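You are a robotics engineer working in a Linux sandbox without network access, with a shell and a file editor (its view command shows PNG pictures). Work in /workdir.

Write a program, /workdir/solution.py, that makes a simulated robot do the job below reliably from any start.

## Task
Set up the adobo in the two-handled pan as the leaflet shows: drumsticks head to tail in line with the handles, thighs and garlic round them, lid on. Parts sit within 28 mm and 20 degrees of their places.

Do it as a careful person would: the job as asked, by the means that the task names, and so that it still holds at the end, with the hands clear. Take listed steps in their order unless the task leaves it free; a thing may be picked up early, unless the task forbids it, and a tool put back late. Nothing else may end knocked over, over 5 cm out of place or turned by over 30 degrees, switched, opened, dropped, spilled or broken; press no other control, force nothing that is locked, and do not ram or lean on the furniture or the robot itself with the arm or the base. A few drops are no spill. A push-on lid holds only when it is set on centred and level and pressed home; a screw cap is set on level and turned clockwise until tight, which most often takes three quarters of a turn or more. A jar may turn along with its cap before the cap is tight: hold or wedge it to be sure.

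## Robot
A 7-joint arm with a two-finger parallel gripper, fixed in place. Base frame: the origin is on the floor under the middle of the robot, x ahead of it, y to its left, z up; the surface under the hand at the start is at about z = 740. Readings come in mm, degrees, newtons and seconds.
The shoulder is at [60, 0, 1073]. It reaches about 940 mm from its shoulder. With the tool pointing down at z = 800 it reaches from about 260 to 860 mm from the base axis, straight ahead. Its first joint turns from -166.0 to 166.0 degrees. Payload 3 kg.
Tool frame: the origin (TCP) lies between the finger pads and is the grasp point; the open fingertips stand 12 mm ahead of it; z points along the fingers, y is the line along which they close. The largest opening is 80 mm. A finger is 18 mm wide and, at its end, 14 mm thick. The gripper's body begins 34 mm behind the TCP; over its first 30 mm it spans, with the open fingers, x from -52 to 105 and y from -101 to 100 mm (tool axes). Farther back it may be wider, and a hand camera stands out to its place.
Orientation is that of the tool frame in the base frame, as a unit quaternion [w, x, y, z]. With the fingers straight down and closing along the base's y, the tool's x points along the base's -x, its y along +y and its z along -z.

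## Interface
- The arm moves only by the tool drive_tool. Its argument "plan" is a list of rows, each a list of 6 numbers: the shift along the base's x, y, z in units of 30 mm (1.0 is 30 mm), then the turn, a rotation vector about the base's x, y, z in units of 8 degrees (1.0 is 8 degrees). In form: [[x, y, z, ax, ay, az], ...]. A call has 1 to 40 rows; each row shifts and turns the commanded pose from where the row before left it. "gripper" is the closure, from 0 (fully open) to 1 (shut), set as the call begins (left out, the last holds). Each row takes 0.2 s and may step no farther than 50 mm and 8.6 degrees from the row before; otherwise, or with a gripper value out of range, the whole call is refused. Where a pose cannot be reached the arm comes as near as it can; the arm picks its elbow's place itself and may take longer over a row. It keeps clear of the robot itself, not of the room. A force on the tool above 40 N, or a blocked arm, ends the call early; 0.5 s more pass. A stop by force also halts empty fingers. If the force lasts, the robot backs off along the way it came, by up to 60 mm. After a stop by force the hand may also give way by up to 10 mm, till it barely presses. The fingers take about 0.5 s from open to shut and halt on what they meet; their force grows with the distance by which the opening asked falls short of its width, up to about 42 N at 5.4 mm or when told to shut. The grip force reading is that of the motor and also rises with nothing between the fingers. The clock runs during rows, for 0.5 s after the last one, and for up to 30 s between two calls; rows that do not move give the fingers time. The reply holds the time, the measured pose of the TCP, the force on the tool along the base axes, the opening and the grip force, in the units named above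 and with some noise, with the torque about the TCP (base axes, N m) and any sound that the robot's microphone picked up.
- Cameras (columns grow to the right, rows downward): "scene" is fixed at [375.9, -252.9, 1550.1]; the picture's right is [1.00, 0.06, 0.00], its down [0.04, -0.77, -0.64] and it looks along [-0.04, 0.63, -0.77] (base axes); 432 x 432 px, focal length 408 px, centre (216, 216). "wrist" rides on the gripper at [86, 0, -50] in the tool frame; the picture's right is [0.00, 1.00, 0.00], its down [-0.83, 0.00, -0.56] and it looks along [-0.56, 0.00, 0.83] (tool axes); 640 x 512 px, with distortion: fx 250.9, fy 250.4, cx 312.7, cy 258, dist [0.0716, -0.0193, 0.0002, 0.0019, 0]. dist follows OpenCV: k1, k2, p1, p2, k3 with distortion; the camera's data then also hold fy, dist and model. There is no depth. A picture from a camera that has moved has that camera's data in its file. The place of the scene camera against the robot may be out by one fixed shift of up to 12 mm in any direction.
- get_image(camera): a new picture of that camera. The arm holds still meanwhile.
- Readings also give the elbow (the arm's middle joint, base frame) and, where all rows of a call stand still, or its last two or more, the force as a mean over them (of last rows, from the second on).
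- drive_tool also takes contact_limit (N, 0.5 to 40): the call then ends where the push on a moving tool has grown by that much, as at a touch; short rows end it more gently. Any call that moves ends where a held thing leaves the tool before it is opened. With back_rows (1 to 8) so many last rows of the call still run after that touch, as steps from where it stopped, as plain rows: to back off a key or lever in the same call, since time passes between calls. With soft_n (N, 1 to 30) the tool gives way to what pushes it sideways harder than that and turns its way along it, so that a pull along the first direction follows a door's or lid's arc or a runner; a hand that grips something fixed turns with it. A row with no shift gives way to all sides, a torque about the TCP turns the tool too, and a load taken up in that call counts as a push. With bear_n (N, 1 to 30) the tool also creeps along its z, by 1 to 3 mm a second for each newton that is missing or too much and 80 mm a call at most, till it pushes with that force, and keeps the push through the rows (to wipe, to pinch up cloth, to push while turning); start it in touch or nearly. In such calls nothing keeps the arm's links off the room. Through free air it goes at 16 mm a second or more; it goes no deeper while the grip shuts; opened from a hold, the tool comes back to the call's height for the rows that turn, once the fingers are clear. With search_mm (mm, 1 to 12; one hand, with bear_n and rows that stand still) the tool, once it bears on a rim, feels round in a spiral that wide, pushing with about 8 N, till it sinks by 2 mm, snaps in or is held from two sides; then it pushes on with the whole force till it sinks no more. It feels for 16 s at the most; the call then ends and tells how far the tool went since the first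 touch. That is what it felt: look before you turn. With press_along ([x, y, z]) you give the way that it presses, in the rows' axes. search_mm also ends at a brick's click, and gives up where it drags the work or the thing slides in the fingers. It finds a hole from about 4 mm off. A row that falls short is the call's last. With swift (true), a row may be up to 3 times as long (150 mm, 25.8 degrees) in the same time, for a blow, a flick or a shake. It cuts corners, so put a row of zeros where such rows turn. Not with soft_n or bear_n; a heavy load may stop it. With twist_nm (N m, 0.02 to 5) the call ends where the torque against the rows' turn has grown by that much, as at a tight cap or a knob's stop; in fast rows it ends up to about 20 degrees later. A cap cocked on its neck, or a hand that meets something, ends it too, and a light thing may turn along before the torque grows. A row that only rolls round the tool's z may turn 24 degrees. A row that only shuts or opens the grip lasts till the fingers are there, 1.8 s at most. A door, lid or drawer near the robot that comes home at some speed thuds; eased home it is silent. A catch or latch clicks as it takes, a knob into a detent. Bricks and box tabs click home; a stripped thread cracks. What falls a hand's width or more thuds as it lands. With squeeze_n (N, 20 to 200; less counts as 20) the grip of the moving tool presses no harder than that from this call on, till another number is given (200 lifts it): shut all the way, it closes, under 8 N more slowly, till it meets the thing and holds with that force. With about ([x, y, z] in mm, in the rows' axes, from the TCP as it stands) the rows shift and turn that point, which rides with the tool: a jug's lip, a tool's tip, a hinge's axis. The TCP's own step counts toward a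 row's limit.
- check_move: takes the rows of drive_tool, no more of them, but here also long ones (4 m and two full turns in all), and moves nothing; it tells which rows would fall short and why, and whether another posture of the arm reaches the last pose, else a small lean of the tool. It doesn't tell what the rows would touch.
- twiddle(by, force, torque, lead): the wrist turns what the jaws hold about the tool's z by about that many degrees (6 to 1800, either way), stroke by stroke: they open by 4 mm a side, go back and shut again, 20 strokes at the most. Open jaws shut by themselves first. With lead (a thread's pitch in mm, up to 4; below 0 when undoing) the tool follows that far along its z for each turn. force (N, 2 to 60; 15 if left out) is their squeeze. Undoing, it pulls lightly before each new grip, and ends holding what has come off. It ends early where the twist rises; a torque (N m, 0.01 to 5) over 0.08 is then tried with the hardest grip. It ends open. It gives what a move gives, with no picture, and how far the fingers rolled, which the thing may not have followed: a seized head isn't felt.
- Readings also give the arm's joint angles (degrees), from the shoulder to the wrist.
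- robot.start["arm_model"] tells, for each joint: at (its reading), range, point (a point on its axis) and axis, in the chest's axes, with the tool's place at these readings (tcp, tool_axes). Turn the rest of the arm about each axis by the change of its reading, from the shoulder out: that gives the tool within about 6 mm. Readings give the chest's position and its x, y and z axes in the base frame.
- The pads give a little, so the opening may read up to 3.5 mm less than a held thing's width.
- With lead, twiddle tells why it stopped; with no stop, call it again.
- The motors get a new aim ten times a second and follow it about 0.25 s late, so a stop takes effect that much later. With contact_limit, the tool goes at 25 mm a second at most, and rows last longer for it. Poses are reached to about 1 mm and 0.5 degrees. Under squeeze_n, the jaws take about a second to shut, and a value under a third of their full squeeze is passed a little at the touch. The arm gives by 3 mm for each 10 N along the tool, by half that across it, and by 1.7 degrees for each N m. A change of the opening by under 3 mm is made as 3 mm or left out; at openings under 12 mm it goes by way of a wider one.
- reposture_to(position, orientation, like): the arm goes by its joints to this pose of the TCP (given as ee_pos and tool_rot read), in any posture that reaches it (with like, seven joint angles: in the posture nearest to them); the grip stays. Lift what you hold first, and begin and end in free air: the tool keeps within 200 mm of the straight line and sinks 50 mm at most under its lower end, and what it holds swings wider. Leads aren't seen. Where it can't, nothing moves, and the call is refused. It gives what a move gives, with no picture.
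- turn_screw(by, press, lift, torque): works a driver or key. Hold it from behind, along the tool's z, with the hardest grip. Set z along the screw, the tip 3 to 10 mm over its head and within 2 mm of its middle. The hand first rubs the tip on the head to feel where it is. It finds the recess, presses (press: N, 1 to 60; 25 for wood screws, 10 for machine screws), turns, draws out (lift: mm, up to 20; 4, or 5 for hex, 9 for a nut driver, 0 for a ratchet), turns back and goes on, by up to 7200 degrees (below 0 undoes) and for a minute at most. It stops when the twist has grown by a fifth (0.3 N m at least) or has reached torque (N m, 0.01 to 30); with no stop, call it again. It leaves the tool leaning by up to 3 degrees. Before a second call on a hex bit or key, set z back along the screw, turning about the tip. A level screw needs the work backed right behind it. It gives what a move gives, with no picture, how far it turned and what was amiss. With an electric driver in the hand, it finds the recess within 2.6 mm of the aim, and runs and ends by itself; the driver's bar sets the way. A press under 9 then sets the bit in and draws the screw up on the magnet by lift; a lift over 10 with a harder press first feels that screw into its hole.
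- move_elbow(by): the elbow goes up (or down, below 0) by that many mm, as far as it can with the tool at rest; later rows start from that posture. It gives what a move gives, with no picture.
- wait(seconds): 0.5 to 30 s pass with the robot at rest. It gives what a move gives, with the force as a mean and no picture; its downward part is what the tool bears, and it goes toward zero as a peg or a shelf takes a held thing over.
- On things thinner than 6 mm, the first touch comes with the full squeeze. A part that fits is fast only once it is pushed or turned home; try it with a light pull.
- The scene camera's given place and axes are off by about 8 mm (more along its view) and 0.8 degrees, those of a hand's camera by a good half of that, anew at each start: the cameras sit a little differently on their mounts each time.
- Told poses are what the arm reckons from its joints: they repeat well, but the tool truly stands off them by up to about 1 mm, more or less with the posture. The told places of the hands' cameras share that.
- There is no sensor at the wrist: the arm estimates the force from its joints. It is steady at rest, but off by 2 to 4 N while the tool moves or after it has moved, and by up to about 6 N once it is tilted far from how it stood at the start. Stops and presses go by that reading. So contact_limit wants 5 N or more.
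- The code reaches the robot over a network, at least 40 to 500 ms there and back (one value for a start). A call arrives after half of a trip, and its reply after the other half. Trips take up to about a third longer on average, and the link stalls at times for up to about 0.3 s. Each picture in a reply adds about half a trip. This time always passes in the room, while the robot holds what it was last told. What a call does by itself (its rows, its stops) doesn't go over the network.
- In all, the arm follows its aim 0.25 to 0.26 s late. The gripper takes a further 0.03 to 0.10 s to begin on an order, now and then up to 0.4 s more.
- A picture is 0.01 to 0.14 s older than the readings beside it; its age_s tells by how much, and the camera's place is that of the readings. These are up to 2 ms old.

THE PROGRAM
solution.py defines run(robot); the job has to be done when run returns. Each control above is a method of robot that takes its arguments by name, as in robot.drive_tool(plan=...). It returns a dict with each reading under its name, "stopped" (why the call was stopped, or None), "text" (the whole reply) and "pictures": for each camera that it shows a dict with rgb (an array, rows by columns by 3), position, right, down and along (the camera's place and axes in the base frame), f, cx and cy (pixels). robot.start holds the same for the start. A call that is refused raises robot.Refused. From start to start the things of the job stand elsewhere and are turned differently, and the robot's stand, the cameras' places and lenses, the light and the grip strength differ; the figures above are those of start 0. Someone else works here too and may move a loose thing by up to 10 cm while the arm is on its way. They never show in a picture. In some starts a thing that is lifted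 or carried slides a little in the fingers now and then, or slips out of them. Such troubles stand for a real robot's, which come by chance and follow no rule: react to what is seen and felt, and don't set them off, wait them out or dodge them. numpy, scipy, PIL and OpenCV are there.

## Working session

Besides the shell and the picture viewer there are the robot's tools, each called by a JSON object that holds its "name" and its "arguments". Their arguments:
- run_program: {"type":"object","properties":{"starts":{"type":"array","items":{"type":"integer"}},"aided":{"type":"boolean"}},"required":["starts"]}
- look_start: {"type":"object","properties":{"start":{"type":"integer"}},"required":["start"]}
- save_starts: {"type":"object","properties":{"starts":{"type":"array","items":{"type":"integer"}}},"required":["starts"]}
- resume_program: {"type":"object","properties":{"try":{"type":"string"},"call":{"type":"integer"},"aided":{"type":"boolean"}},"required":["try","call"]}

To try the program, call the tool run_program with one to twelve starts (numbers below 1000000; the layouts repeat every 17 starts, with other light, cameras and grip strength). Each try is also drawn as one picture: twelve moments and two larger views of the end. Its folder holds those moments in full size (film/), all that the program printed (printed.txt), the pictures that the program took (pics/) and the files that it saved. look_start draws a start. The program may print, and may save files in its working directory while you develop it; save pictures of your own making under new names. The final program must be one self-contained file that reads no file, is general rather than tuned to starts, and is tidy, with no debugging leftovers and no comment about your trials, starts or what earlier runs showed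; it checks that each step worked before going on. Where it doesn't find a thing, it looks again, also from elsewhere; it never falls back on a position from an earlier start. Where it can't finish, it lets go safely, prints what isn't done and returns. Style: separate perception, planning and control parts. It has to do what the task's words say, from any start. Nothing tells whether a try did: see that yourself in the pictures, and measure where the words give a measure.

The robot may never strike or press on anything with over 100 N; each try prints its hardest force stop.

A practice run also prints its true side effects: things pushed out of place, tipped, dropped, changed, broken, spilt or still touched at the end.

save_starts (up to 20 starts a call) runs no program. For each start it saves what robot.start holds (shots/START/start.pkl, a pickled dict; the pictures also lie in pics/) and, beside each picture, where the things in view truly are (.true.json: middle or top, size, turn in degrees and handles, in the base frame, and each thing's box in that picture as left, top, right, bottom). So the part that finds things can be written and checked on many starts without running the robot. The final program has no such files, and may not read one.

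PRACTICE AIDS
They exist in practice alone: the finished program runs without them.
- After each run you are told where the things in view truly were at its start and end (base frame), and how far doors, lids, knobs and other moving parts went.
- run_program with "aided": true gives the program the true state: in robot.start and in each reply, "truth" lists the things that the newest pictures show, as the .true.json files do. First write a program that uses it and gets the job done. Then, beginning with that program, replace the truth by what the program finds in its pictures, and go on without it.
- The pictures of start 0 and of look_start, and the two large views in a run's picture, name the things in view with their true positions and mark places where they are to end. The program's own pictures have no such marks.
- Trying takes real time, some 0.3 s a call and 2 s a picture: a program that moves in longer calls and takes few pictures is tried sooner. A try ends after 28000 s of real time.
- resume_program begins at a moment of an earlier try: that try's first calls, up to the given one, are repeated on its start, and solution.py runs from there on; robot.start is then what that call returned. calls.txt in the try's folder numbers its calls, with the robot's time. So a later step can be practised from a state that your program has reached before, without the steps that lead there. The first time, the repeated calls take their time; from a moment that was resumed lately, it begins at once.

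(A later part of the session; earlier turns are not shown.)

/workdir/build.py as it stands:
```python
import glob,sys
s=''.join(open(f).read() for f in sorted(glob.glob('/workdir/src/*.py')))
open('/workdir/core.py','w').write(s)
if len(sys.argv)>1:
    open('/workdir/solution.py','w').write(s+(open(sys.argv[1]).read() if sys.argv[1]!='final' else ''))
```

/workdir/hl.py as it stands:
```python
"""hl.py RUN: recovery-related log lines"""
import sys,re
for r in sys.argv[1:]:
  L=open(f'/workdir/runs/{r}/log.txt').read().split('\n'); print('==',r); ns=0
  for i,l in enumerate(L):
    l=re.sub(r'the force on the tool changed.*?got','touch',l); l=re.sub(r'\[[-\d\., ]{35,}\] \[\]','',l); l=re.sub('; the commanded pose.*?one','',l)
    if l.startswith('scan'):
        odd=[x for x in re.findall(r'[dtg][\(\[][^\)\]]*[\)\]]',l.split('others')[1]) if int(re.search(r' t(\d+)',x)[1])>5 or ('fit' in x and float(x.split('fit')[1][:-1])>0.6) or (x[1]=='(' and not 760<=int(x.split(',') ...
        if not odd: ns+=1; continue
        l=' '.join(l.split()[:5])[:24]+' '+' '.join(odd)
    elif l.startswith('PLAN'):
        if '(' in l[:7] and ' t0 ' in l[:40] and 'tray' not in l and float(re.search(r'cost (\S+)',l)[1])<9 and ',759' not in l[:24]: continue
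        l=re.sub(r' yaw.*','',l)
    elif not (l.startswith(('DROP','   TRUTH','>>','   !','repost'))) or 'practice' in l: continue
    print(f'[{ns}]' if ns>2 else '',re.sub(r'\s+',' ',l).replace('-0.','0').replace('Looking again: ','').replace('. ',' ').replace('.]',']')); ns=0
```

{"name": "run_program", "arguments": {"starts": [72,73,74,75], "aided": true}}

```text
start 72: the program ran to its end; ended at 482 s after 238 calls; force stops 0; side effects: none; picture: runs/017_start72/film.png
truly, at the start (base frame, mm): two handled pan middle [275.0, 429.0, 775.0], turned -41.0 degrees; seasoned chicken drumstick middle [384.0, 152.0, 763.0], turned -45.0 degrees; seasoned chicken drumstick middle [437.0, 204.0, 763.0], turned -45.0 degrees; seasoned chicken drumstick middle [489.0, 256.0, 763.0], turned -45.0 degrees; seasoned chicken thigh middle [534.0, 315.0, 761.0], turned 45.0 degrees; whole garlic head middle [439.0, 60.0, 765.0], turned 71.0 degrees; seasoned chicken thigh middle [598.0, 251.0, 761.0], turned 45.0 degrees; whole garlic head middle [553.0, 133.0, 765.0], turned -40.0 degrees; knobbed pan lid middle [-2.0, 699.0, 771.0], turned -92.0 degrees
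truly, at the end (base frame, mm): two handled pan middle [275.0, 429.0, 775.0], turned -41.0 degrees; seasoned chicken drumstick middle [384.0, 152.0, 763.0], turned -45.0 degrees; seasoned chicken drumstick middle [437.0, 204.0, 763.0], turned -45.0 degrees; seasoned chicken drumstick middle [489.0, 256.0, 763.0], turned -45.0 degrees; seasoned chicken thigh middle [534.0, 315.0, 761.0], turned 45.0 degrees; whole garlic head middle [439.0, 60.0, 765.0], turned 71.0 degrees; seasoned chicken thigh middle [598.0, 251.0, 761.0], turned 45.0 degrees; whole garlic head middle [553.0, 133.0, 765.0], turned -40.0 degrees; knobbed pan lid middle [275.0, 429.0, 835.0], turned -131.0 degrees; adobo leaflet middle [458.0, 720.0, 873.0], turned -41.0 degrees
Looking again: dropped for practice.
Looking again: what the hand held has slipped out of it.
Looking again: dropped for practice.
Looking again: dropped for practice.

start 73: the program ran to its end; ended at 403 s after 201 calls; force stops 0; side effects: none; picture: runs/017_start73/film.png
truly, at the start (base frame, mm): two handled pan middle [320.0, 527.0, 775.0], turned 139.0 degrees; seasoned chicken drumstick middle [431.0, 251.0, 763.0], turned -52.0 degrees; seasoned chicken drumstick middle [489.0, 297.0, 763.0], turned -52.0 degrees; seasoned chicken drumstick middle [547.0, 342.0, 763.0], turned -52.0 degrees; seasoned chicken thigh middle [599.0, 395.0, 761.0], turned 38.0 degrees; whole garlic head middle [506.0, 173.0, 764.0], turned -52.0 degrees; seasoned chicken thigh middle [654.0, 324.0, 761.0], turned 38.0 degrees; whole garlic head middle [576.0, 228.0, 764.0], turned -52.0 degrees; knobbed pan lid middle [28.0, 798.0, 771.0], turned -178.0 degrees; white enamel tray middle [548.0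, 298.0, 747.0], turned -52.0 degrees
truly, at the end (base frame, mm): two handled pan middle [320.0, 527.0, 775.0], turned 139.0 degrees; seasoned chicken drumstick middle [431.0, 251.0, 763.0], turned -52.0 degrees; seasoned chicken drumstick middle [489.0, 297.0, 763.0], turned -52.0 degrees; seasoned chicken drumstick middle [547.0, 342.0, 763.0], turned -52.0 degrees; seasoned chicken thigh middle [599.0, 395.0, 761.0], turned 38.0 degrees; whole garlic head middle [506.0, 173.0, 764.0], turned -52.0 degrees; seasoned chicken thigh middle [654.0, 324.0, 761.0], turned 38.0 degrees; whole garlic head middle [576.0, 228.0, 764.0], turned -52.0 degrees; knobbed pan lid middle [322.0, 526.0, 835.0], turned 147.0 degrees
Looking again: dropped for practice.
Looking again: dropped for practice.
Looking again: dropped for practice.

start 74: the program ran to its end; ended at 418 s after 201 calls; force stops 0; side effects: none; picture: runs/017_start74/film.png
truly, at the start (base frame, mm): two handled pan middle [286.0, 431.0, 775.0], turned -42.0 degrees; seasoned chicken drumstick middle [395.0, 163.0, 763.0], turned -47.0 degrees; seasoned chicken drumstick middle [449.0, 213.0, 763.0], turned -47.0 degrees; seasoned chicken drumstick middle [504.0, 263.0, 763.0], turned -47.0 degrees; seasoned chicken thigh middle [551.0, 319.0, 761.0], turned 43.0 degrees; whole garlic head middle [478.0, 70.0, 764.0], turned -121.0 degrees; seasoned chicken thigh middle [612.0, 253.0, 761.0], turned 43.0 degrees; whole garlic head middle [542.0, 152.0, 764.0], turned -47.0 degrees; knobbed pan lid middle [4.0, 691.0, 771.0], turned -121.0 degrees; white enamel tray middle [508.0, 218.0, 747.0], turned -47.0 degrees
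truly, at the end (base frame, mm): two handled pan middle [286.0, 431.0, 775.0], turned -42.0 degrees; seasoned chicken drumstick middle [395.0, 163.0, 763.0], turned -47.0 degrees; seasoned chicken drumstick middle [449.0, 213.0, 763.0], turned -47.0 degrees; seasoned chicken drumstick middle [504.0, 263.0, 763.0], turned -47.0 degrees; seasoned chicken thigh middle [551.0, 319.0, 761.0], turned 43.0 degrees; whole garlic head middle [478.0, 70.0, 764.0], turned -121.0 degrees; seasoned chicken thigh middle [612.0, 253.0, 761.0], turned 43.0 degrees; whole garlic head middle [542.0, 152.0, 764.0], turned -47.0 degrees; knobbed pan lid middle [286.0, 430.0, 835.0], turned -142.0 degrees; adobo leaflet middle [487.0, 721.0, 873.0], turned -50.0 degrees
Looking again: dropped for practice.
Looking again: dropped for practice.
Looking again: dropped for practice.

start 75: the program ran to its end; ended at 388 s after 189 calls; force stops 0; side effects: none; picture: runs/017_start75/film.png
truly, at the start (base frame, mm): two handled pan middle [389.0, 526.0, 775.0], turned -46.0 degrees; seasoned chicken drumstick middle [513.0, 247.0, 763.0], turned -40.0 degrees; seasoned chicken drumstick middle [561.0, 304.0, 763.0], turned -40.0 degrees; seasoned chicken drumstick middle [608.0, 361.0, 763.0], turned -40.0 degrees; seasoned chicken thigh middle [648.0, 422.0, 761.0], turned 50.0 degrees; whole garlic head middle [579.0, 167.0, 764.0], turned 160.0 degrees; seasoned chicken thigh middle [717.0, 365.0, 761.0], turned 50.0 degrees; whole garlic head middle [660.0, 255.0, 764.0], turned -40.0 degrees; knobbed pan lid middle [98.0, 808.0, 771.0], turned -136.0 degrees; white enamel tray middle [618.0, 317.0, 747.0], turned -40.0 degrees
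truly, at the end (base frame, mm): two handled pan middle [388.0, 523.0, 775.0], turned -46.0 degrees; seasoned chicken drumstick middle [513.0, 247.0, 763.0], turned -40.0 degrees; seasoned chicken drumstick middle [561.0, 304.0, 763.0], turned -40.0 degrees; seasoned chicken drumstick middle [608.0, 361.0, 763.0], turned -40.0 degrees; seasoned chicken thigh middle [648.0, 422.0, 761.0], turned 50.0 degrees; whole garlic head middle [579.0, 167.0, 764.0], turned 160.0 degrees; seasoned chicken thigh middle [717.0, 365.0, 761.0], turned 50.0 degrees; whole garlic head middle [660.0, 255.0, 764.0], turned -40.0 degrees; knobbed pan lid middle [390.0, 524.0, 835.0], turned -169.0 degrees
Looking again: what the hand held has slipped out of it.
Looking again: dropped for practice.
Looking again: dropped for practice.
```

```bash
cd /workdir; for s in 72 73 74 75; do echo == $s; grep -v "^scan\|^   lid\|^   closed" runs/017_start$s/log.txt | sed -E 's/the force on the tool changed.*got/touch/; s/\[[-0-9\., ]{35,}\] \[\]//; s/; the commanded pose.*got//' | cut -c1-200; done
```

```text
== 72
DROP lid 12 21 [185. 516. 884.] r 125
>> Looking again: dropped for practice.
LEANING 14 (array([152.3, 545. , 818.4]), 19.6) truth ([154.0, 544.0, 816.0], 20) 13s
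   ! 49 stopped in row 12: touch [-2.2, 699.0, 796.2] [0.1, 1.3, -3.1] 39.4 
   ! 65 stopped in row 9: the held thing left the tool; the commanded pose is now the measured one [-3.2, 698.7, 885.1] [0.0, 0.1, 0.0] 0.0 
>> Looking again: what the hand held has slipped out of it.
LEANING 25 (array([ -3.6, 698.9, 772.2]), 0.1) truth ([-3.0, 698.0, 771.0], 0) 6s
   ! 94 stopped in row 14: touch [275.2, 428.8, 858.2] [-1.1, 0.8, -4.9] 39.2 
ROUND 0 on True tries 3
   ! 110 stopped in row 13: touch [-4.8, 699.7, 795.2] [-2.0, 0.0, -4.1] 38.9 
DROP lid 7 21 [114. 585. 884.] r 225
>> Looking again: dropped for practice.
LEANING 41 (array([ 80.4, 612.9, 808.4]), 15.1) truth ([82.0, 612.0, 807.0], 16) 4s
   ! 144 stopped in row 13: touch [-5.7, 700.0, 796.0] [-1.3, 1.7, -2.9] 39.4 
   ! 162 stopped in row 14: touch [274.6, 428.8, 858.9] [-1.6, 0.3, -5.3] 39.2 
ROUND 1 on True tries 2
   ! 178 stopped in row 13: touch [-6.7, 701.0, 795.8] [-1.6, 0.7, -4.5] 39.2 
DROP lid 12 21 [183. 517. 883.] r 127
>> Looking again: dropped for practice.
LEANING 57 (array([151.2, 544.6, 817.8]), 19.4) truth ([152.0, 544.0, 816.0], 20) 5s
   ! 211 stopped in row 12: touch [-7.3, 701.3, 796.9] [-0.4, -0.4, -3.9] 39.4 
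   ! 229 stopped in row 14: touch [275.2, 429.6, 858.8] [-1.9, 0.1, -3.5] 39.2 
ROUND 2 on True tries 2
== 73
DROP lid 14 21 [254. 587. 884.] r 89
>> Looking again: dropped for practice.
LEANING 14 (array([220.7, 619.8, 821.8]), 21.7) truth ([222.0, 619.0, 821.0], 22) 13s
   ! 49 stopped in row 13: touch [27.3, 798.2, 795.3] [1.9, 0.7, -2.0] 39.3 
   ! 67 stopped in row 15: touch [320.3, 526.7, 858.3] [0.8, 1.9, -4.5] 39.0 
ROUND 0 on True tries 2
   ! 83 stopped in row 14: touch [27.3, 798.3, 794.0] [-0.8, 0.7, -3.3] 39.1 
DROP lid 6 21 [137. 697. 883.] r 250
>> Looking again: dropped for practice.
LEANING 30 (array([105.8, 728.4, 800.2]), 13.3) truth ([106.0, 727.0, 802.0], 13) 5s
   ! 135 stopped in row 14: touch [319.8, 526.4, 858.0] [0.4, 1.3, -3.7] 38.9 
ROUND 1 on True tries 2
   ! 151 stopped in row 13: touch [26.7, 796.1, 793.8] [0.2, 1.4, -4.3] 39.0 
   snd 163 ['heard: thud']
DROP lid 5 21 [122. 709. 884.] r 269
>> Looking again: dropped for practice.
LEANING 46 (array([ 94.5, 733.8, 770.5]), 0.4) truth ([94.0, 734.0, 771.0], 0) 5s
   ! 192 stopped in row 14: touch [321.2, 525.9, 857.0] [1.1, 0.3, 1.0] 39.0 
ROUND 2 on True tries 2
== 74
DROP lid 2 21 [ 52. 646. 883.] r 319
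>> Looking again: dropped for practice.
LEANING 14 (array([ 24.4, 670.1, 773.8]), 0.1) truth ([24.0, 670.0, 771.0], 0) 13s
   ! 57 stopped in row 15: touch [286.4, 431.3, 857.2] [-1.0, -0.5, -1.4] 39.0 
ROUND 0 on True tries 2
   ! 73 stopped in row 13: touch [23.0, 671.5, 795.1] [0.6, 1.1, -5.3] 39.0 
DROP lid 5 19 [117. 584. 884.] r 229
>> Looking again: dropped for practice.
LEANING 30 (array([ 85.8, 607.9, 810.2]), 15.3) truth ([86.0, 607.0, 807.0], 16) 6s
   ! 107 stopped in row 13: touch [21.0, 670.5, 797.0] [1.8, 0.6, -5.5] 39.3 
   ! 125 stopped in row 13: touch [287.2, 431.4, 858.2] [-1.7, -1.7, -1.3] 39.0 
ROUND 1 on True tries 2
   ! 141 stopped in row 13: touch [19.1, 670.8, 794.5] [-0.3, 0.9, -5.2] 39.0 
DROP lid 17 20 [280. 436. 884.] r 9
>> Looking again: dropped for practice.
LEANING 46 (array([273.3, 442.7, 842.7]), 4.5) truth ([273.0, 442.0, 839.0], 5) 4s
   ! 174 stopped in row 12: touch [16.7, 672.1, 797.4] [-0.4, -0.4, -5.3] 39.0 
   ! 192 stopped in row 14: touch [286.4, 431.6, 858.6] [0.3, -0.6, -6.2] 39.0 
ROUND 2 on True tries 2
== 75
   ! 26 stopped in row 6: the held thing left the tool; the commanded pose is now the measured one [98.2, 809.6, 868.4] [0.8, -0.5, 0.4] 0.0 
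>> Looking again: what the hand held has slipped out of it.
LEANING 14 (array([ 87.8, 812.3, 770.4]), 0.0) truth ([87.0, 810.0, 771.0], 0) 6s
   ! 55 stopped in row 14: touch [389.8, 526.6, 858.5] [0.6, 0.0, -5.5] 39.3 
ROUND 0 on True tries 2
   ! 71 stopped in row 13: touch [87.3, 809.8, 794.4] [1.3, -2.5, -1.7] 39.0 
DROP lid 12 22 [282. 627. 884.] r 148
>> Looking again: dropped for practice.
LEANING 30 (array([251.9, 658.6, 814.3]), 17.5) truth ([251.0, 658.0, 814.0], 19) 7s
   ! 105 stopped in row 13: touch [87.3, 809.8, 795.5] [0.1, 0.2, -4.7] 39.3 
   ! 123 stopped in row 14: touch [389.7, 526.1, 859.3] [0.0, -1.3, -1.9] 39.3 
ROUND 1 on True tries 2
   ! 139 stopped in row 14: touch [88.0, 809.3, 794.4] [0.4, -0.4, -5.5] 39.0 
   snd 151 ['heard: thud']
DROP lid 3 22 [153. 746. 884.] r 323
>> Looking again: dropped for practice.
LEANING 46 (array([125.5, 774.1, 770.4]), 0.4) truth ([125.0, 772.0, 771.0], 0) 5s
   ! 180 stopped in row 14: touch [389.6, 524.3, 858.3] [0.1, -1.0, -6.2] 39.0 
ROUND 2 on True tries 2
```

```bash
cd /workdir; cat devtail.py droptail.py > tmp/tail.py; python3 build.py tmp/tail.py; python3 -c "import ast;ast.parse(open('solution.py').read())"
```

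```text
(no output)
```

{"name": "run_program", "arguments": {"starts": [62,66,67,76,77,78], "aided": true}}

```text
start 62: the program ran to its end; ended at 566 s after 217 calls; force stops 0; side effects: none; picture: runs/018_start62/film.png
truly, at the start (base frame, mm): two handled pan middle [506.0, 193.0, 775.0], turned -92.0 degrees; seasoned chicken drumstick middle [385.0, -75.0, 763.0], turned -94.0 degrees; seasoned chicken drumstick middle [459.0, -79.0, 763.0], turned -94.0 degrees; seasoned chicken drumstick middle [533.0, -84.0, 763.0], turned -94.0 degrees; seasoned chicken thigh middle [606.0, -79.0, 761.0], turned -4.0 degrees; whole garlic head middle [389.0, -183.0, 764.0], turned -94.0 degrees; seasoned chicken thigh middle [601.0, -169.0, 761.0], turned -4.0 degrees; whole garlic head middle [504.0, -192.0, 764.0], turned -123.0 degrees; knobbed pan lid middle [479.0, 594.0, 771.0], turned -144.0 degrees
truly, at the end (base frame, mm): two handled pan middle [506.0, 193.0, 775.0], turned -92.0 degrees; seasoned chicken drumstick middle [416.0, 44.0, 759.0], turned 162.0 degrees; seasoned chicken drumstick middle [500.0, 185.0, 763.0], turned -178.0 degrees; seasoned chicken drumstick middle [509.0, 251.0, 763.0], turned -1.0 degrees; seasoned chicken thigh middle [589.0, 191.0, 761.0], turned -92.0 degrees; whole garlic head middle [512.0, 296.0, 764.0], turned -66.0 degrees; seasoned chicken thigh middle [413.0, 191.0, 761.0], turned 92.0 degrees; whole garlic head middle [504.0, 90.0, 764.0], turned -99.0 degrees; knobbed pan lid middle [506.0, 192.0, 835.0], turned -177.0 degrees; adobo leaflet middle [853.0, 154.0, 873.0], turned -84.0 degrees
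Looking again: dropped for practice.
Looking again: dropped for practice.
Not done: the drumstick at (50, 0).

start 66: the program ran to its end; ended at 1628 s after 743 calls; force stops 0; side effects: none; picture: runs/018_start66/film.png
truly, at the start (base frame, mm): two handled pan middle [300.0, 546.0, 775.0], turned -43.0 degrees; seasoned chicken drumstick middle [418.0, 240.0, 763.0], turned -42.0 degrees; seasoned chicken drumstick middle [468.0, 294.0, 763.0], turned -42.0 degrees; seasoned chicken drumstick middle [518.0, 349.0, 763.0], turned -42.0 degrees; seasoned chicken thigh middle [560.0, 409.0, 761.0], turned 48.0 degrees; whole garlic head middle [539.0, 213.0, 764.0], turned 46.0 degrees; seasoned chicken thigh middle [627.0, 348.0, 761.0], turned 48.0 degrees; whole garlic head middle [586.0, 259.0, 764.0], turned 24.0 degrees; knobbed pan lid middle [13.0, 809.0, 771.0], turned -8.0 degrees; white enamel tray middle [526.0, 305.0, 747.0], turned -42.0 degrees
truly, at the end (base frame, mm): two handled pan middle [300.0, 546.0, 775.0], turned -43.0 degrees; seasoned chicken drumstick middle [312.0, 539.0, 763.0], turned -150.0 degrees; seasoned chicken drumstick middle [257.0, 588.0, 763.0], turned 52.0 degrees; seasoned chicken drumstick middle [345.0, 505.0, 763.0], turned 44.0 degrees; seasoned chicken thigh middle [553.0, 348.0, 770.0], turned 45.0 degrees; whole garlic head middle [454.0, 269.0, 767.0], turned 35.0 degrees; seasoned chicken thigh middle [364.0, 613.0, 761.0], turned -40.0 degrees; whole garlic head middle [227.0, 616.0, 764.0], turned 56.0 degrees; knobbed pan lid middle [301.0, 546.0, 835.0], turned -35.0 degrees
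Looking again: dropped for practice.
Looking again: the fingers did not close on the thigh.
Looking again: what the hand held has slipped out of it.
Looking again: dropped for practice.
Not done: the thigh at (0, -92), the garlic at (100, 0).

start 67: the program ran to its end; ended at 735 s after 310 calls; force stops 0; side effects: none; picture: runs/018_start67/film.png
truly, at the start (base frame, mm): two handled pan middle [381.0, 544.0, 775.0], turned -40.0 degrees; seasoned chicken drumstick middle [467.0, 243.0, 763.0], turned -45.0 degrees; seasoned chicken drumstick middle [519.0, 295.0, 763.0], turned -45.0 degrees; seasoned chicken drumstick middle [571.0, 348.0, 763.0], turned -45.0 degrees; seasoned chicken thigh middle [616.0, 406.0, 761.0], turned 45.0 degrees; whole garlic head middle [551.0, 175.0, 764.0], turned -45.0 degrees; seasoned chicken thigh middle [680.0, 342.0, 761.0], turned 45.0 degrees; whole garlic head middle [652.0, 240.0, 765.0], turned 17.0 degrees; knobbed pan lid middle [111.0, 792.0, 771.0], turned -126.0 degrees
truly, at the end (base frame, mm): two handled pan middle [381.0, 544.0, 775.0], turned -40.0 degrees; seasoned chicken drumstick middle [378.0, 546.0, 763.0], turned -129.0 degrees; seasoned chicken drumstick middle [339.0, 585.0, 763.0], turned 53.0 degrees; seasoned chicken drumstick middle [425.0, 507.0, 763.0], turned 52.0 degrees; seasoned chicken thigh middle [326.0, 476.0, 761.0], turned 141.0 degrees; whole garlic head middle [301.0, 610.0, 764.0], turned 80.0 degrees; seasoned chicken thigh middle [439.0, 612.0, 761.0], turned -41.0 degrees; whole garlic head middle [458.0, 476.0, 764.0], turned 8.0 degrees; knobbed pan lid middle [382.0, 545.0, 835.0], turned -153.0 degrees
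Looking again: dropped for practice.
Looking again: dropped for practice.
Looking again: what the hand held has slipped out of it.
The adobo is laid out and the lid is on.

start 76: the program ran to its end; ended at 884 s after 403 calls; force stops 0; side effects: none; picture: runs/018_start76/film.png
truly, at the start (base frame, mm): two handled pan middle [360.0, 421.0, 775.0], turned -44.0 degrees; seasoned chicken drumstick middle [469.0, 149.0, 763.0], turned -44.0 degrees; seasoned chicken drumstick middle [521.0, 202.0, 763.0], turned -44.0 degrees; seasoned chicken drumstick middle [572.0, 255.0, 763.0], turned -44.0 degrees; seasoned chicken thigh middle [616.0, 314.0, 761.0], turned 46.0 degrees; whole garlic head middle [568.0, 84.0, 764.0], turned -82.0 degrees; seasoned chicken thigh middle [681.0, 252.0, 761.0], turned 46.0 degrees; whole garlic head middle [617.0, 147.0, 764.0], turned -44.0 degrees; knobbed pan lid middle [73.0, 664.0, 771.0], turned -164.0 degrees; white enamel tray middle [579.0, 211.0, 747.0], turned -44.0 degrees
truly, at the end (base frame, mm): two handled pan middle [357.0, 424.0, 775.0], turned -43.0 degrees; seasoned chicken drumstick middle [356.0, 423.0, 763.0], turned -134.0 degrees; seasoned chicken drumstick middle [314.0, 466.0, 763.0], turned 48.0 degrees; seasoned chicken drumstick middle [398.0, 385.0, 763.0], turned 47.0 degrees; seasoned chicken thigh middle [418.0, 487.0, 761.0], turned -44.0 degrees; whole garlic head middle [282.0, 495.0, 764.0], turned 57.0 degrees; seasoned chicken thigh middle [296.0, 360.0, 761.0], turned 137.0 degrees; whole garlic head middle [432.0, 353.0, 764.0], turned 77.0 degrees; knobbed pan lid middle [357.0, 425.0, 835.0], turned 163.0 degrees
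Looking again: dropped for practice.
Looking again: the fingers did not close on the thigh.
Looking again: dropped for practice.
The adobo is laid out and the lid is on.

start 77: the program ran to its end; ended at 682 s after 264 calls; force stops 0; side effects: none; picture: runs/018_start77/film.png
truly, at the start (base frame, mm): two handled pan middle [315.0, 547.0, 775.0], turned -49.0 degrees; seasoned chicken drumstick middle [401.0, 243.0, 763.0], turned -43.0 degrees; seasoned chicken drumstick middle [452.0, 297.0, 763.0], turned -43.0 degrees; seasoned chicken drumstick middle [503.0, 351.0, 763.0], turned -43.0 degrees; seasoned chicken thigh middle [546.0, 410.0, 761.0], turned 47.0 degrees; whole garlic head middle [506.0, 193.0, 764.0], turned -15.0 degrees; seasoned chicken thigh middle [611.0, 348.0, 761.0], turned 47.0 degrees; whole garlic head middle [549.0, 242.0, 764.0], turned -43.0 degrees; knobbed pan lid middle [84.0, 816.0, 771.0], turned 135.0 degrees; white enamel tray middle [510.0, 306.0, 747.0], turned -43.0 degrees; adobo leaflet middle [621.0, 735.0, 873.0], turned -41.0 degrees
truly, at the end (base frame, mm): two handled pan middle [314.0, 546.0, 775.0], turned -49.0 degrees; seasoned chicken drumstick middle [313.0, 545.0, 763.0], turned -139.0 degrees; seasoned chicken drumstick middle [280.0, 577.0, 763.0], turned 40.0 degrees; seasoned chicken drumstick middle [356.0, 500.0, 763.0], turned 40.0 degrees; seasoned chicken thigh middle [377.0, 604.0, 761.0], turned -52.0 degrees; whole garlic head middle [247.0, 625.0, 764.0], turned -3.0 degrees; seasoned chicken thigh middle [250.0, 486.0, 761.0], turned 132.0 degrees; whole garlic head middle [383.0, 467.0, 764.0], turned -17.0 degrees; knobbed pan lid middle [315.0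, 545.0, 835.0], turned 111.0 degrees
Looking again: dropped for practice.
Looking again: dropped for practice.
Looking again: the lid did not sink into the pan.
The adobo is laid out and the lid is on.

start 78: the program ran to its end; ended at 591 s after 250 calls; force stops 0; side effects: none; picture: runs/018_start78/film.png
truly, at the start (base frame, mm): two handled pan middle [348.0, 600.0, 775.0], turned -46.0 degrees; seasoned chicken drumstick middle [446.0, 307.0, 763.0], turned -50.0 degrees; seasoned chicken drumstick middle [502.0, 354.0, 763.0], turned -50.0 degrees; seasoned chicken drumstick middle [559.0, 402.0, 763.0], turned -50.0 degrees; seasoned chicken thigh middle [609.0, 456.0, 761.0], turned 40.0 degrees; whole garlic head middle [523.0, 199.0, 764.0], turned 37.0 degrees; seasoned chicken thigh middle [667.0, 387.0, 761.0], turned 40.0 degrees; whole garlic head middle [592.0, 289.0, 764.0], turned -50.0 degrees; knobbed pan lid middle [82.0, 822.0, 771.0], turned -37.0 degrees
truly, at the end (base frame, mm): two handled pan middle [348.0, 600.0, 775.0], turned -46.0 degrees; seasoned chicken drumstick middle [349.0, 600.0, 763.0], turned -135.0 degrees; seasoned chicken drumstick middle [319.0, 631.0, 763.0], turned 45.0 degrees; seasoned chicken drumstick middle [391.0, 555.0, 763.0], turned 45.0 degrees; seasoned chicken thigh middle [414.0, 661.0, 761.0], turned -46.0 degrees; whole garlic head middle [421.0, 523.0, 764.0], turned 109.0 degrees; seasoned chicken thigh middle [287.0, 539.0, 761.0], turned 133.0 degrees; whole garlic head middle [277.0, 675.0, 764.0], turned -25.0 degrees; knobbed pan lid middle [349.0, 599.0, 835.0], turned -61.0 degrees
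Looking again: dropped for practice.
Looking again: dropped for practice.
The adobo is laid out and the lid is on.
```

```bash
cd /workdir; python3 hl.py 018_start62 018_start66 | cut -c1-210
```

```text
== 018_start62
 DROP drumstick 6 13 [470 98 853] r 102
 scan 16 call 48 [ d(416,44,759 y162 t0 m0.75)
 DROP drumstick 12 13 [523 194 853] r 17
 scan 24 call 85 [502 d(415,44,759 y160 t0 m0.68)
[3] reposture 170 [103.8, -45.9, -58.7, 135.1, -39.2, 77.1, -6.9] [32.4, -21.3, 0.8, 138.2, 0.2, 62.9, 01] None
 PLAN none
  ! 208 stopped in row 14: touch [507.3, 192.3, 858.3] [-1.7, 0.3, 0.0] 39.2 
 >> Not done: the drumstick at (50, 0).
== 018_start66
[5] DROP thigh 9 13 [381 591 849] r 92
 scan 29 call 121 pan t[27,99,770 y91 t136 m0.77 fit6.79]
 PLAN t[27,99,770 y91 t136 m0.77 fit6.79] -> tray cost 31.9 grip 3.3 at [ 1 -7 -1] z 775 skew 5 lean [0 7] open 60 w 49 | place [302 -49 800] tilt 67 z 802 lean [-60 -45]
 >> the fingers did not close on the thigh.
 scan 33 call 136 pan t[24,86,761 y111 t163 m0.84 fit8.14]
 PLAN d[-2,-3,763 y-87 t0 m0.68 fit0.13] -> tray cost 3.3 grip 1.2 at [-25 1 1] z 764 skew -1 lean [0 0] open 55 w 44 | place [302 -49 765] tilt 0 z 766 lean [0 0]
 scan 40 call 162 pan t[23,86,760 y112 t158 m0.85 fit7.91]
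 PLAN t[23,86,760 y112 t158 m0.85 fit7.91] -> shift+7 cost 9.5 grip 7.3 at [ 2 -9 -6] z 768 skew 6 lean [ 0 -13] open 62 w 48 | place [ 0 40 765] tilt 158 z 773 lean [ 0 -13]
  ! 172 stopped in row 4: the held thing left the tool [346.4, 591.2, 784.7] [1.5, 05, 6.3] 16.1 
 >> what the hand held has slipped out of it.
 scan 44 call 179 pan d[65,-16,763 y85 t0 m0.80 fit0.76] t[26,58,760 y123 t159 m0.83 fit7.95]
 PLAN t[26,58,760 y123 t159 m0.83 fit7.95] -> tray cost 51.6 grip 6.8 at [-17 -2 -5] z 768 skew -7 lean [0 -7] open 72 w 56 | place [276 76 768] tilt 118 z 782 lean [-30 25]
 scan 48 call 200 [559 t(549,406,760 y84 t157 m0.79)
 scan 51 call 206 pan d[64,-16,763 y86 t0 m0.82 fit0.75]
 PLAN d[64,-16,763 y86 t0 m0.82 fit0.75] -> (50, 0) cost 3.8 grip 3.1 at [-17 0 10] z 773 skew -1 lean [0 7] open 60 w 44 | place [ 56 0 765] tilt 2 z 774 lean [0 5]
[3] PLAN t(549,406,760 y84 t157 m0.79) -> tray cost 38.9 grip 1.3 at [-9 -1 -2] z 764 skew 6 lean [20 0] open 70 w 54 | place [302 26 794] tilt 79 z 802 lean [-60 45]
  TRUTH ken thigh [549 314 768] y 151.0 t 123 MISSED
 scan 72 call 297 [524 t(548,314,769 y149 t118 m0.72)
 PLAN t(548,314,769 y149 t118 m0.72) -> tray cost 24.9 grip 3.4 at [-9 -1 -2] z 770 skew -4 lean [0 19] open 47 w 31 | place [302 26 789] tilt 64 z 788 lean [ 0 -35]
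  TRUTH ken thigh [553 348 770] y 45.0 t 93 MISSED
  TRUTH ken thigh [553 348 770] y 45.0 t 93 MISSED
  TRUTH ken thigh [553 348 770] y 45.0 t 93 MISSED
  TRUTH ken thigh [553 348 770] y 45.0 t 93 MISSED
[10] DROP garlic 20 23 [236 609 852] r 91
 scan 122 call 420 pan d[12,2,763 y-106 t0 m0.73 fit0.79] g[-26,32,760 y-137 t143 m0.94 fit7.14]
 scan 125 call 426 pan d[13,1,763 y-105 t0 m0.71 fit0.76] g[-26,31,761 y-137 t143 m0.91 fit7.15]
  TRUTH ken thigh [553 348 770] y 45.0 t 93 MISSED
 scan 131 call 438 pan d[10,2,763 y-107 t0 m0.77 fit0.87] g[-26,31,761 y-137 t152 m0.88 fit7.61]
  TRUTH rlic head [305 586 760] y 109.0 t 132 seen
  TRUTH ken thigh [553 348 770] y 45.0 t 93 MISSED
  TRUTH ken thigh [553 348 770] y 45.0 t 93 MISSED
 scan 140 call 456 [ g(12,813,786 y-180 t172 m0.60)
 scan 143 call 462 [273 g(12,813,786 y-180 t172 m0.60)
 scan 146 call 468 [ g(12,813,786 y-180 t172 m0.60)
 scan 149 call 474 [519 g(12,813,786 y-180 t172 m0.60)
 scan 152 call 480 [255 g(12,813,786 y-180 t172 m0.60)
 scan 155 call 486 [646 g(12,813,786 y-180 t172 m0.60)
 reposture 491 [86.3, -7.5, -73.1, 115.6, -4.7, 96.4, 5.5] [10.6, -21.1, 0.0, 138.1, 02, 63.2, 0.3] None
 scan 158 call 495 [403 g(12,813,786 y-180 t172 m0.60)
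 scan 161 call 501 [794 g(12,813,786 y-180 t172 m0.60)
 scan 164 call 507 [673 g(12,813,786 y-180 t172 m0.60)
 PLAN g[-26,31,761 y-137 t152 m0.88 fit7.61] -> tray cost 40.1 grip 2.1 at [ 0 0 -11] z 771 skew -23 lean [20 -7] open 53 w 42 | place [303 -99 767] tilt 91 z 767 lean [-45 0]
 scan 168 call 528 [449 g(454,269,768 y0 t59 m0.87) g(12,813,786 y-180 t172 m0.60)
  TRUTH ken thigh [553 348 770] y 45.0 t 93 MISSED
 scan 171 call 534 pan d[13,2,763 y-106 t0 m0.74 fit0.80]
 scan 174 call 540 [524 g(454,269,770 y0 t54 m0.92) g(12,813,786 y-180 t172 m0.60)
  TRUTH ken thigh [553 348 770] y 45.0 t 93 MISSED
 scan 177 call 546 pan d[12,2,763 y-109 t0 m0.76 fit0.94]
 scan 180 call 552 [467 g(454,269,770 y0 t55 m0.89) g(12,813,786 y-180 t172 m0.60)
  TRUTH ken thigh [553 348 770] y 45.0 t 93 MISSED
 scan 183 call 558 [582 g(454,269,770 y0 t55 m0.89) g(12,813,786 y-180 t172 m0.60)
  TRUTH ken thigh [553 348 770] y 45.0 t 93 MISSED
 scan 186 call 564 pan d[12,2,763 y-108 t0 m0.75 fit0.91]
 scan 189 call 570 [330 g(455,270,767 y0 t79 m0.81) g(12,813,786 y-180 t172 m0.60)
 scan 192 call 576 [403 g(455,270,767 y0 t79 m0.81) g(12,813,786 y-180 t172 m0.60)
 scan 195 call 582 [673 g(455,270,767 y0 t79 m0.81) g(12,813,786 y-180 t172 m0.60)
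 scan 198 call 588 [646 g(455,270,767 y0 t79 m0.81) g(12,813,786 y-180 t172 m0.60)
 scan 201 call 594 [794 g(455,270,767 y0 t79 m0.81) g(12,813,786 y-180 t172 m0.60)
 scan 204 call 600 [ g(455,270,767 y0 t79 m0.81) g(12,813,786 y-180 t172 m0.60)
 scan 207 call 606 [520 g(455,270,767 y0 t79 m0.81) g(12,813,786 y-180 t172 m0.60)
 scan 210 call 612 [ g(12,819,789 y-180 t98 m0.44) g(455,270,767 y0 t79 m0.81)
 scan 213 call 618 [273 g(12,819,789 y-180 t98 m0.44) g(455,270,767 y0 t79 m0.81)
 scan 218 call 640 pan d[13,2,763 y-106 t0 m0.74 fit0.80]
 scan 221 call 646 pan d[12,2,763 y-108 t0 m0.77 fit0.88]
 scan 224 call 652 [524 g(455,270,770 y0 t53 m0.86) g(12,819,789 y-180 t98 m0.44)
  TRUTH ken thigh [553 348 770] y 45.0 t 93 MISSED
 scan 227 call 658 pan d[12,2,763 y-108 t0 m0.74 fit0.91]
 scan 230 call 664 [582 g(455,270,770 y0 t53 m0.86) g(12,819,789 y-180 t98 m0.44)
  TRUTH ken thigh [553 348 770] y 45.0 t 93 MISSED
 scan 233 call 670 [467 g(454,270,768 y0 t59 m0.90) g(12,819,789 y-180 t98 m0.44)
  TRUTH ken thigh [553 348 770] y 45.0 t 93 MISSED
 scan 236 call 676 [ g(454,270,768 y0 t59 m0.90)
 scan 239 call 682 [273 g(454,270,768 y0 t59 m0.90)
 scan 242 call 688 [ g(454,270,768 y0 t59 m0.90)
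 scan 245 call 694 [519 g(474,811,837 y180 t128 m0.46) g(454,270,768 y0 t59 m0.90)
 scan 248 call 700 [255 g(474,811,837 y180 t128 m0.46)
 scan 251 call 706 [646 g(474,811,837 y180 t128 m0.46)
 scan 254 call 712 [403 g(474,811,837 y180 t128 m0.46)
 scan 257 call 718 [794 g(474,811,837 y180 t128 m0.46)
 scan 260 call 724 [673 g(474,811,837 y180 t128 m0.46)
 PLAN none
  ! 734 stopped in row 14: touch [301.0, 545.8, 859.2] [0.1, -1.7, -1.4] 39.3 
 >> Not done: the thigh at (0, -92), the garlic at (100, 0).
```

```bash
cd /workdir; python3 hl.py 018_start67 018_start76 018_start77 018_start78 | cut -c1-200; grep -A6 "did not sink" -B6 runs/018_start77/log.txt | cut -c1-260
```

```text
== 018_start67
 DROP drumstick 4 14 [431 416 854] r 137
 scan 21 call 70 [578 d(446,365,768 y-30 t16 m0.66)
 PLAN d(446,365,768 y-30 t16 m0.66) -> (-50, 0) cost 8.8 grip 4.3 at [-12 -3 1] z 766 skew -8 lean [20 -7] open 61 w 45 | place [-56 0 794] tilt 13 z 793 lean [20 0]
[3] DROP thigh 2 13 [559 463 849] r 196
[7] PLAN none
  ! 272 stopped in row 5: the held thing left the tool [110.9, 791.9, 859.4] [-1.2, 09, 01] 0.0 
 >> what the hand held has slipped out of it.
 PLAN none
  ! 301 stopped in row 14: touch [382.3, 543.6, 857.7] [-3.4, 04, -1.0] 38.9 
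 >> The adobo is laid out and the lid is on.
== 018_start76
[6] DROP thigh 9 17 [431 314 849] r 129
[3]  TRUTH ken thigh [473 295 798] y 103.0 t 63 MISSED
  TRUTH ken thigh [473 295 798] y 103.0 t 63 MISSED
  TRUTH ken thigh [473 295 798] y 103.0 t 63 MISSED
  TRUTH ken thigh [473 295 798] y 103.0 t 63 MISSED
[10] scan 87 call 260 [578 t(485,323,759 y72 t30 m0.68)
 PLAN t(485,323,759 y72 t30 m0.68) -> shift+14 cost 15.7 grip 12.5 at [-27 -13 2] z 772 skew 24 lean [20 7] open 60 w 44 | place [252 0 765] tilt 30 z 778 lean [20 7]
  ! 267 stopped in row 1: the held thing left the tool [487.5, 296.0, 772.1] [0.7, -2.8, 1.0] 0.0 
 >> the fingers did not close on the thigh.
 scan 91 call 276 [492 t(499,350,756 y52 t0 m0.54)
 PLAN t(499,350,756 y52 t0 m0.54) -> shift+14 cost 16.1 grip 13.4 at [-12 -1 10] z 767 skew -67 lean [-45 0] open 79 w 66 | place [252 50 762] tilt 0 z 772 lean [-45 0]
 DROP thigh 3 13 [472 305 850] r 161
 PLAN t(524,295,760 y63 t0 m0.78) -> shift+4 cost 10.3 grip 9.0 at [ 1 -5 9] z 769 skew -7 lean [10 13] open 63 w 47 | place [257 23 762] tilt 0 z 771 lean [10 13]
[3] PLAN none
  ! 394 stopped in row 14: touch [357.1, 425.3, 858.8] [06, 05, -5.5] 39.3 
 >> The adobo is laid out and the lid is on.
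== 018_start77
 DROP drumstick 13 14 [266 580 853] r 59
[4] DROP thigh 4 17 [484 389 850] r 231
[5] PLAN none
  ! 221 stopped in row 10: touch [317.0, 549.6, 867.5] [0.7, 3.2, -4.5] 39.1 
  ! 225 stopped in row 12: touch [84.4, 816.8, 797.8] [0.8, 08, -2.8] 38.8 
 >> the lid did not sink into the pan.
 PLAN none
  ! 255 stopped in row 14: touch [316.5, 546.7, 858.4] [0.7, 1.4, -3.2] 39.2 
 >> The adobo is laid out and the lid is on.
== 018_start78
 DROP drumstick 14 15 [297 629 853] r 60
[5] DROP garlic 6 21 [473 434 850] r 207
[5] PLAN none
  ! 241 stopped in row 15: touch [349.3, 600.3, 857.6] [1.3, 1.6, -3.1] 39.0 
 >> The adobo is laid out and the lid is on.
PLAN none
   lid 54 (array([ 84.6, 817.6]), array([-4.2,  5.7]))
   lid 55 (array([ 84.6, 816.8]), array([ 0. , -0.8]))
   closed 218 39.1 22.2 [-0.5, 1.7, -0.8]
   ! 221 stopped in row 10: the force on the tool changed by as much as was asked; the commanded pose now lies on the row's line, as far along as the tool got [317.0, 549.6, 867.5] [0.7, 3.2, -4.5] 39.1 [84.7, 24.5, -18.0, 125.2, 20.5, 17.4, -14.8] []
   ! 225 stopped in row 12: the force on the tool changed by as much as was asked; the commanded pose now lies on the row's line, as far along as the tool got [84.4, 816.8, 797.8] [0.8, -0.8, -2.8] 38.8 [94.7, 64.9, -10.2, 61.8, 13.2, 39.4, -5.8] []
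>> Looking again: the lid did not sink into the pan.
   lid 56 None
scan 62 call 245 pan [315.3 546.1] -48.9 others 1 7s d[-46,-4,763 y89 t0 m0.78 fit0.21] d[61,1,763 y88 t0 m0.76 fit0.40] d[0,-3,763 y-90 t0 m0.73 fit0.12] g[104,0,764 y49 t0 m0.83 fit0.14] g[-105,1,764 y49 t0 m0.75 fit0.17] t[1,-89,760 y-179 t0 m0.87 fit0.11] 
PLAN none
   lid 65 (array([ 84.2, 807.7]), array([-0.8, -1.6]))
   lid 66 (array([ 84.1, 807.3]), array([-0.1, -0.4]))
   closed 252 39.2 22.2 [0.5, 1.0, 0.6]
```

```bash
cd /workdir; for r in 018_start67 017_start72 017_start75; do echo == $r; grep -B3 "left the tool" runs/$r/log.txt | cut -c1-170; grep "closed" runs/$r/log.txt | awk '{printf "%s/%s ", $3,$4}'; echo; done; grep "^scan.* pan " runs/018_start77/log.txt | cut -c1-60; grep -n "class LidHandler" -A75 sol_014.py | grep -n "def \|move\|feel\|close_on"; for r in runs/014* runs/016* runs/018*; do echo -n "$r "; grep "closed" $r/log.txt | tail -1; done
```

```text
== 018_start67
   lid 69 (array([110.8, 792.5]), array([-0.5, -4. ]))
   lid 70 (array([111.3, 792. ]), array([ 0.5, -0.5]))
   closed 271 38.9 39.0 [0.0, -0.3, 0.9]
   ! 272 stopped in row 5: the held thing left the tool; the commanded pose is now the measured one [110.9, 791.9, 859.4] [-1.2, -0.9, -0.1] 0.0 [86.4, 56.0, -0.2, 65.2, 
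43.5/17.5 43.7/16.9 44.0/18.6 34.7/16.8 43.9/17.6 48.5/19.2 48.6/17.1 48.1/18.6 48.5/17.8 41.7/18.5 41.7/18.1 38.9/39.0 38.9/39.2 
== 017_start72
   lid 20 (array([ -3.2, 699.2]), array([-0.5, -0. ]))
   lid 21 (array([ -3.5, 698.7]), array([-0.3, -0.5]))
   closed 64 39.2 28.9 [1.6, 0.7, 1.5]
   ! 65 stopped in row 9: the held thing left the tool; the commanded pose is now the measured one [-3.2, 698.7, 885.1] [0.0, 0.1, 0.0] 0.0 [69.0, 44.0, 32.6, 89.1, -27.2
39.2/29.0 39.4/28.7 39.2/28.9 39.2/29.1 38.9/28.8 39.2/29.0 39.4/29.2 39.2/29.0 39.2/29.8 39.2/28.7 39.4/28.9 39.2/29.4 
== 017_start75
   lid 9 (array([ 98.9, 809. ]), array([-3.8,  0.2]))
   lid 10 (array([ 98.6, 808.6]), array([-0.3, -0.5]))
   closed 25 39.3 24.2 [0.4, 0.3, -1.2]
   ! 26 stopped in row 6: the held thing left the tool; the commanded pose is now the measured one [98.2, 809.6, 868.4] [0.8, -0.5, 0.4] 0.0 [73.8, 58.6, 21.4, 64.3, -23.
39.3/24.2 39.3/23.7 39.0/23.7 39.0/23.5 39.3/23.8 39.0/23.4 39.3/23.7 39.0/23.7 39.0/24.6 
scan 11 call 40 pan [315.9 547.7] -48.9 others 0 5s d[1,-3,7
scan 15 call 58 pan [316.3 547.7] -48.9 others 0 6s d[-46,-5
scan 24 call 99 pan [316.3 547.6] -48.9 others 1 12s d[62,1,
scan 29 call 121 pan [315.8 547.6] -48.9 others 0 18s d[62,2
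scan 36 call 145 pan [316.  547.6] -48.9 others 0 17s d[-46,
scan 41 call 167 pan [316.2 547.7] -48.9 others 0 18s d[-46,
scan 46 call 189 pan [316.2 547.7] -48.9 others 0 7s d[61,2,
scan 51 call 211 pan [316.3 547.8] -48.9 others 0 11s d[-46,
scan 62 call 245 pan [315.3 546.1] -48.9 others 1 7s d[-46,-
7:1705-    def __init__(self, arm, lookout):
10:1708-    def put_on(self):
22:1720-    def is_on(self):
27:1725-    def _find(self):
42:1740-    def _take(self, grip):
44:1742-        arm.move(grip.raised_to(arm.pose.p[2]))
45:1743-        if not (arm.feel_to(grip) and arm.close_on(2 * KNOB_RADIUS, self.SQUEEZE)):
49:1747-    def _set_down(self, grip, centre, target, rise):
51:1749-        over = lid_moved_to(grip, centre, target, self.CARRY_FOOT_Z - TABLE_Z)
52:1750-        seated = lid_moved_to(grip, centre, target, rise)
53:1751-        arm.move(arm.pose.raised_to(over.p[2]), 15.0)
54:1752-        if not arm.move(over, 20.0):
56:1754-        arm.feel_to(seated.shifted(-8.0 * UP), 10.0)
74:1772-    def __init__(self, robot):
runs/014_start48    closed 193 39.0 37.2 [0.4, 1.2, 1.7]
runs/014_start49    closed 194 39.1 31.0 [-0.2, -0.5, 0.8]
runs/014_start50    closed 194 39.1 41.9 [-0.4, 0.8, 0.1]
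runs/014_start51    closed 194 39.0 38.3 [2.0, 0.9, 0.8]
runs/014_start52    closed 194 38.8 35.3 [0.7, 0.1, 1.5]
runs/014_start53    closed 193 39.0 32.9 [-0.4, -1.7, 0.2]
runs/014_start54    closed 197 39.1 36.7 [0.4, -1.3, -0.5]
runs/014_start55    closed 216 38.9 39.2 [1.4, 2.5, -0.5]
runs/014_start56    closed 193 39.3 34.5 [-1.2, 0.5, -2.0]
runs/014_start57    closed 194 39.3 25.4 [-0.1, -0.8, 1.3]
runs/014_start58    closed 194 38.9 38.7 [-0.4, -0.8, 0.8]
runs/014_start59    closed 200 39.4 26.2 [0.5, 0.6, 1.7]
runs/016_start68    closed 198 39.0 44.4 [1.2, 0.7, 2.0]
runs/016_start69    closed 198 39.0 34.2 [0.6, -0.2, 0.7]
runs/016_start70    closed 196 38.9 33.1 [0.1, 0.0, 1.1]
runs/016_start71    closed 200 39.4 24.6 [-0.3, -1.2, 1.6]
runs/018_start62    closed 205 39.2 36.6 [-0.1, 0.2, 1.4]
runs/018_start66    closed 731 39.3 41.9 [-0.4, -1.4, 1.5]
runs/018_start67    closed 298 38.9 39.2 [-2.3, 0.9, 0.8]
runs/018_start76    closed 391 39.3 22.5 [-0.8, -3.2, 1.2]
runs/018_start77    closed 252 39.2 22.2 [0.5, 1.0, 0.6]
runs/018_start78    closed 238 39.0 39.8 [0.4, -0.5, 2.0]
```

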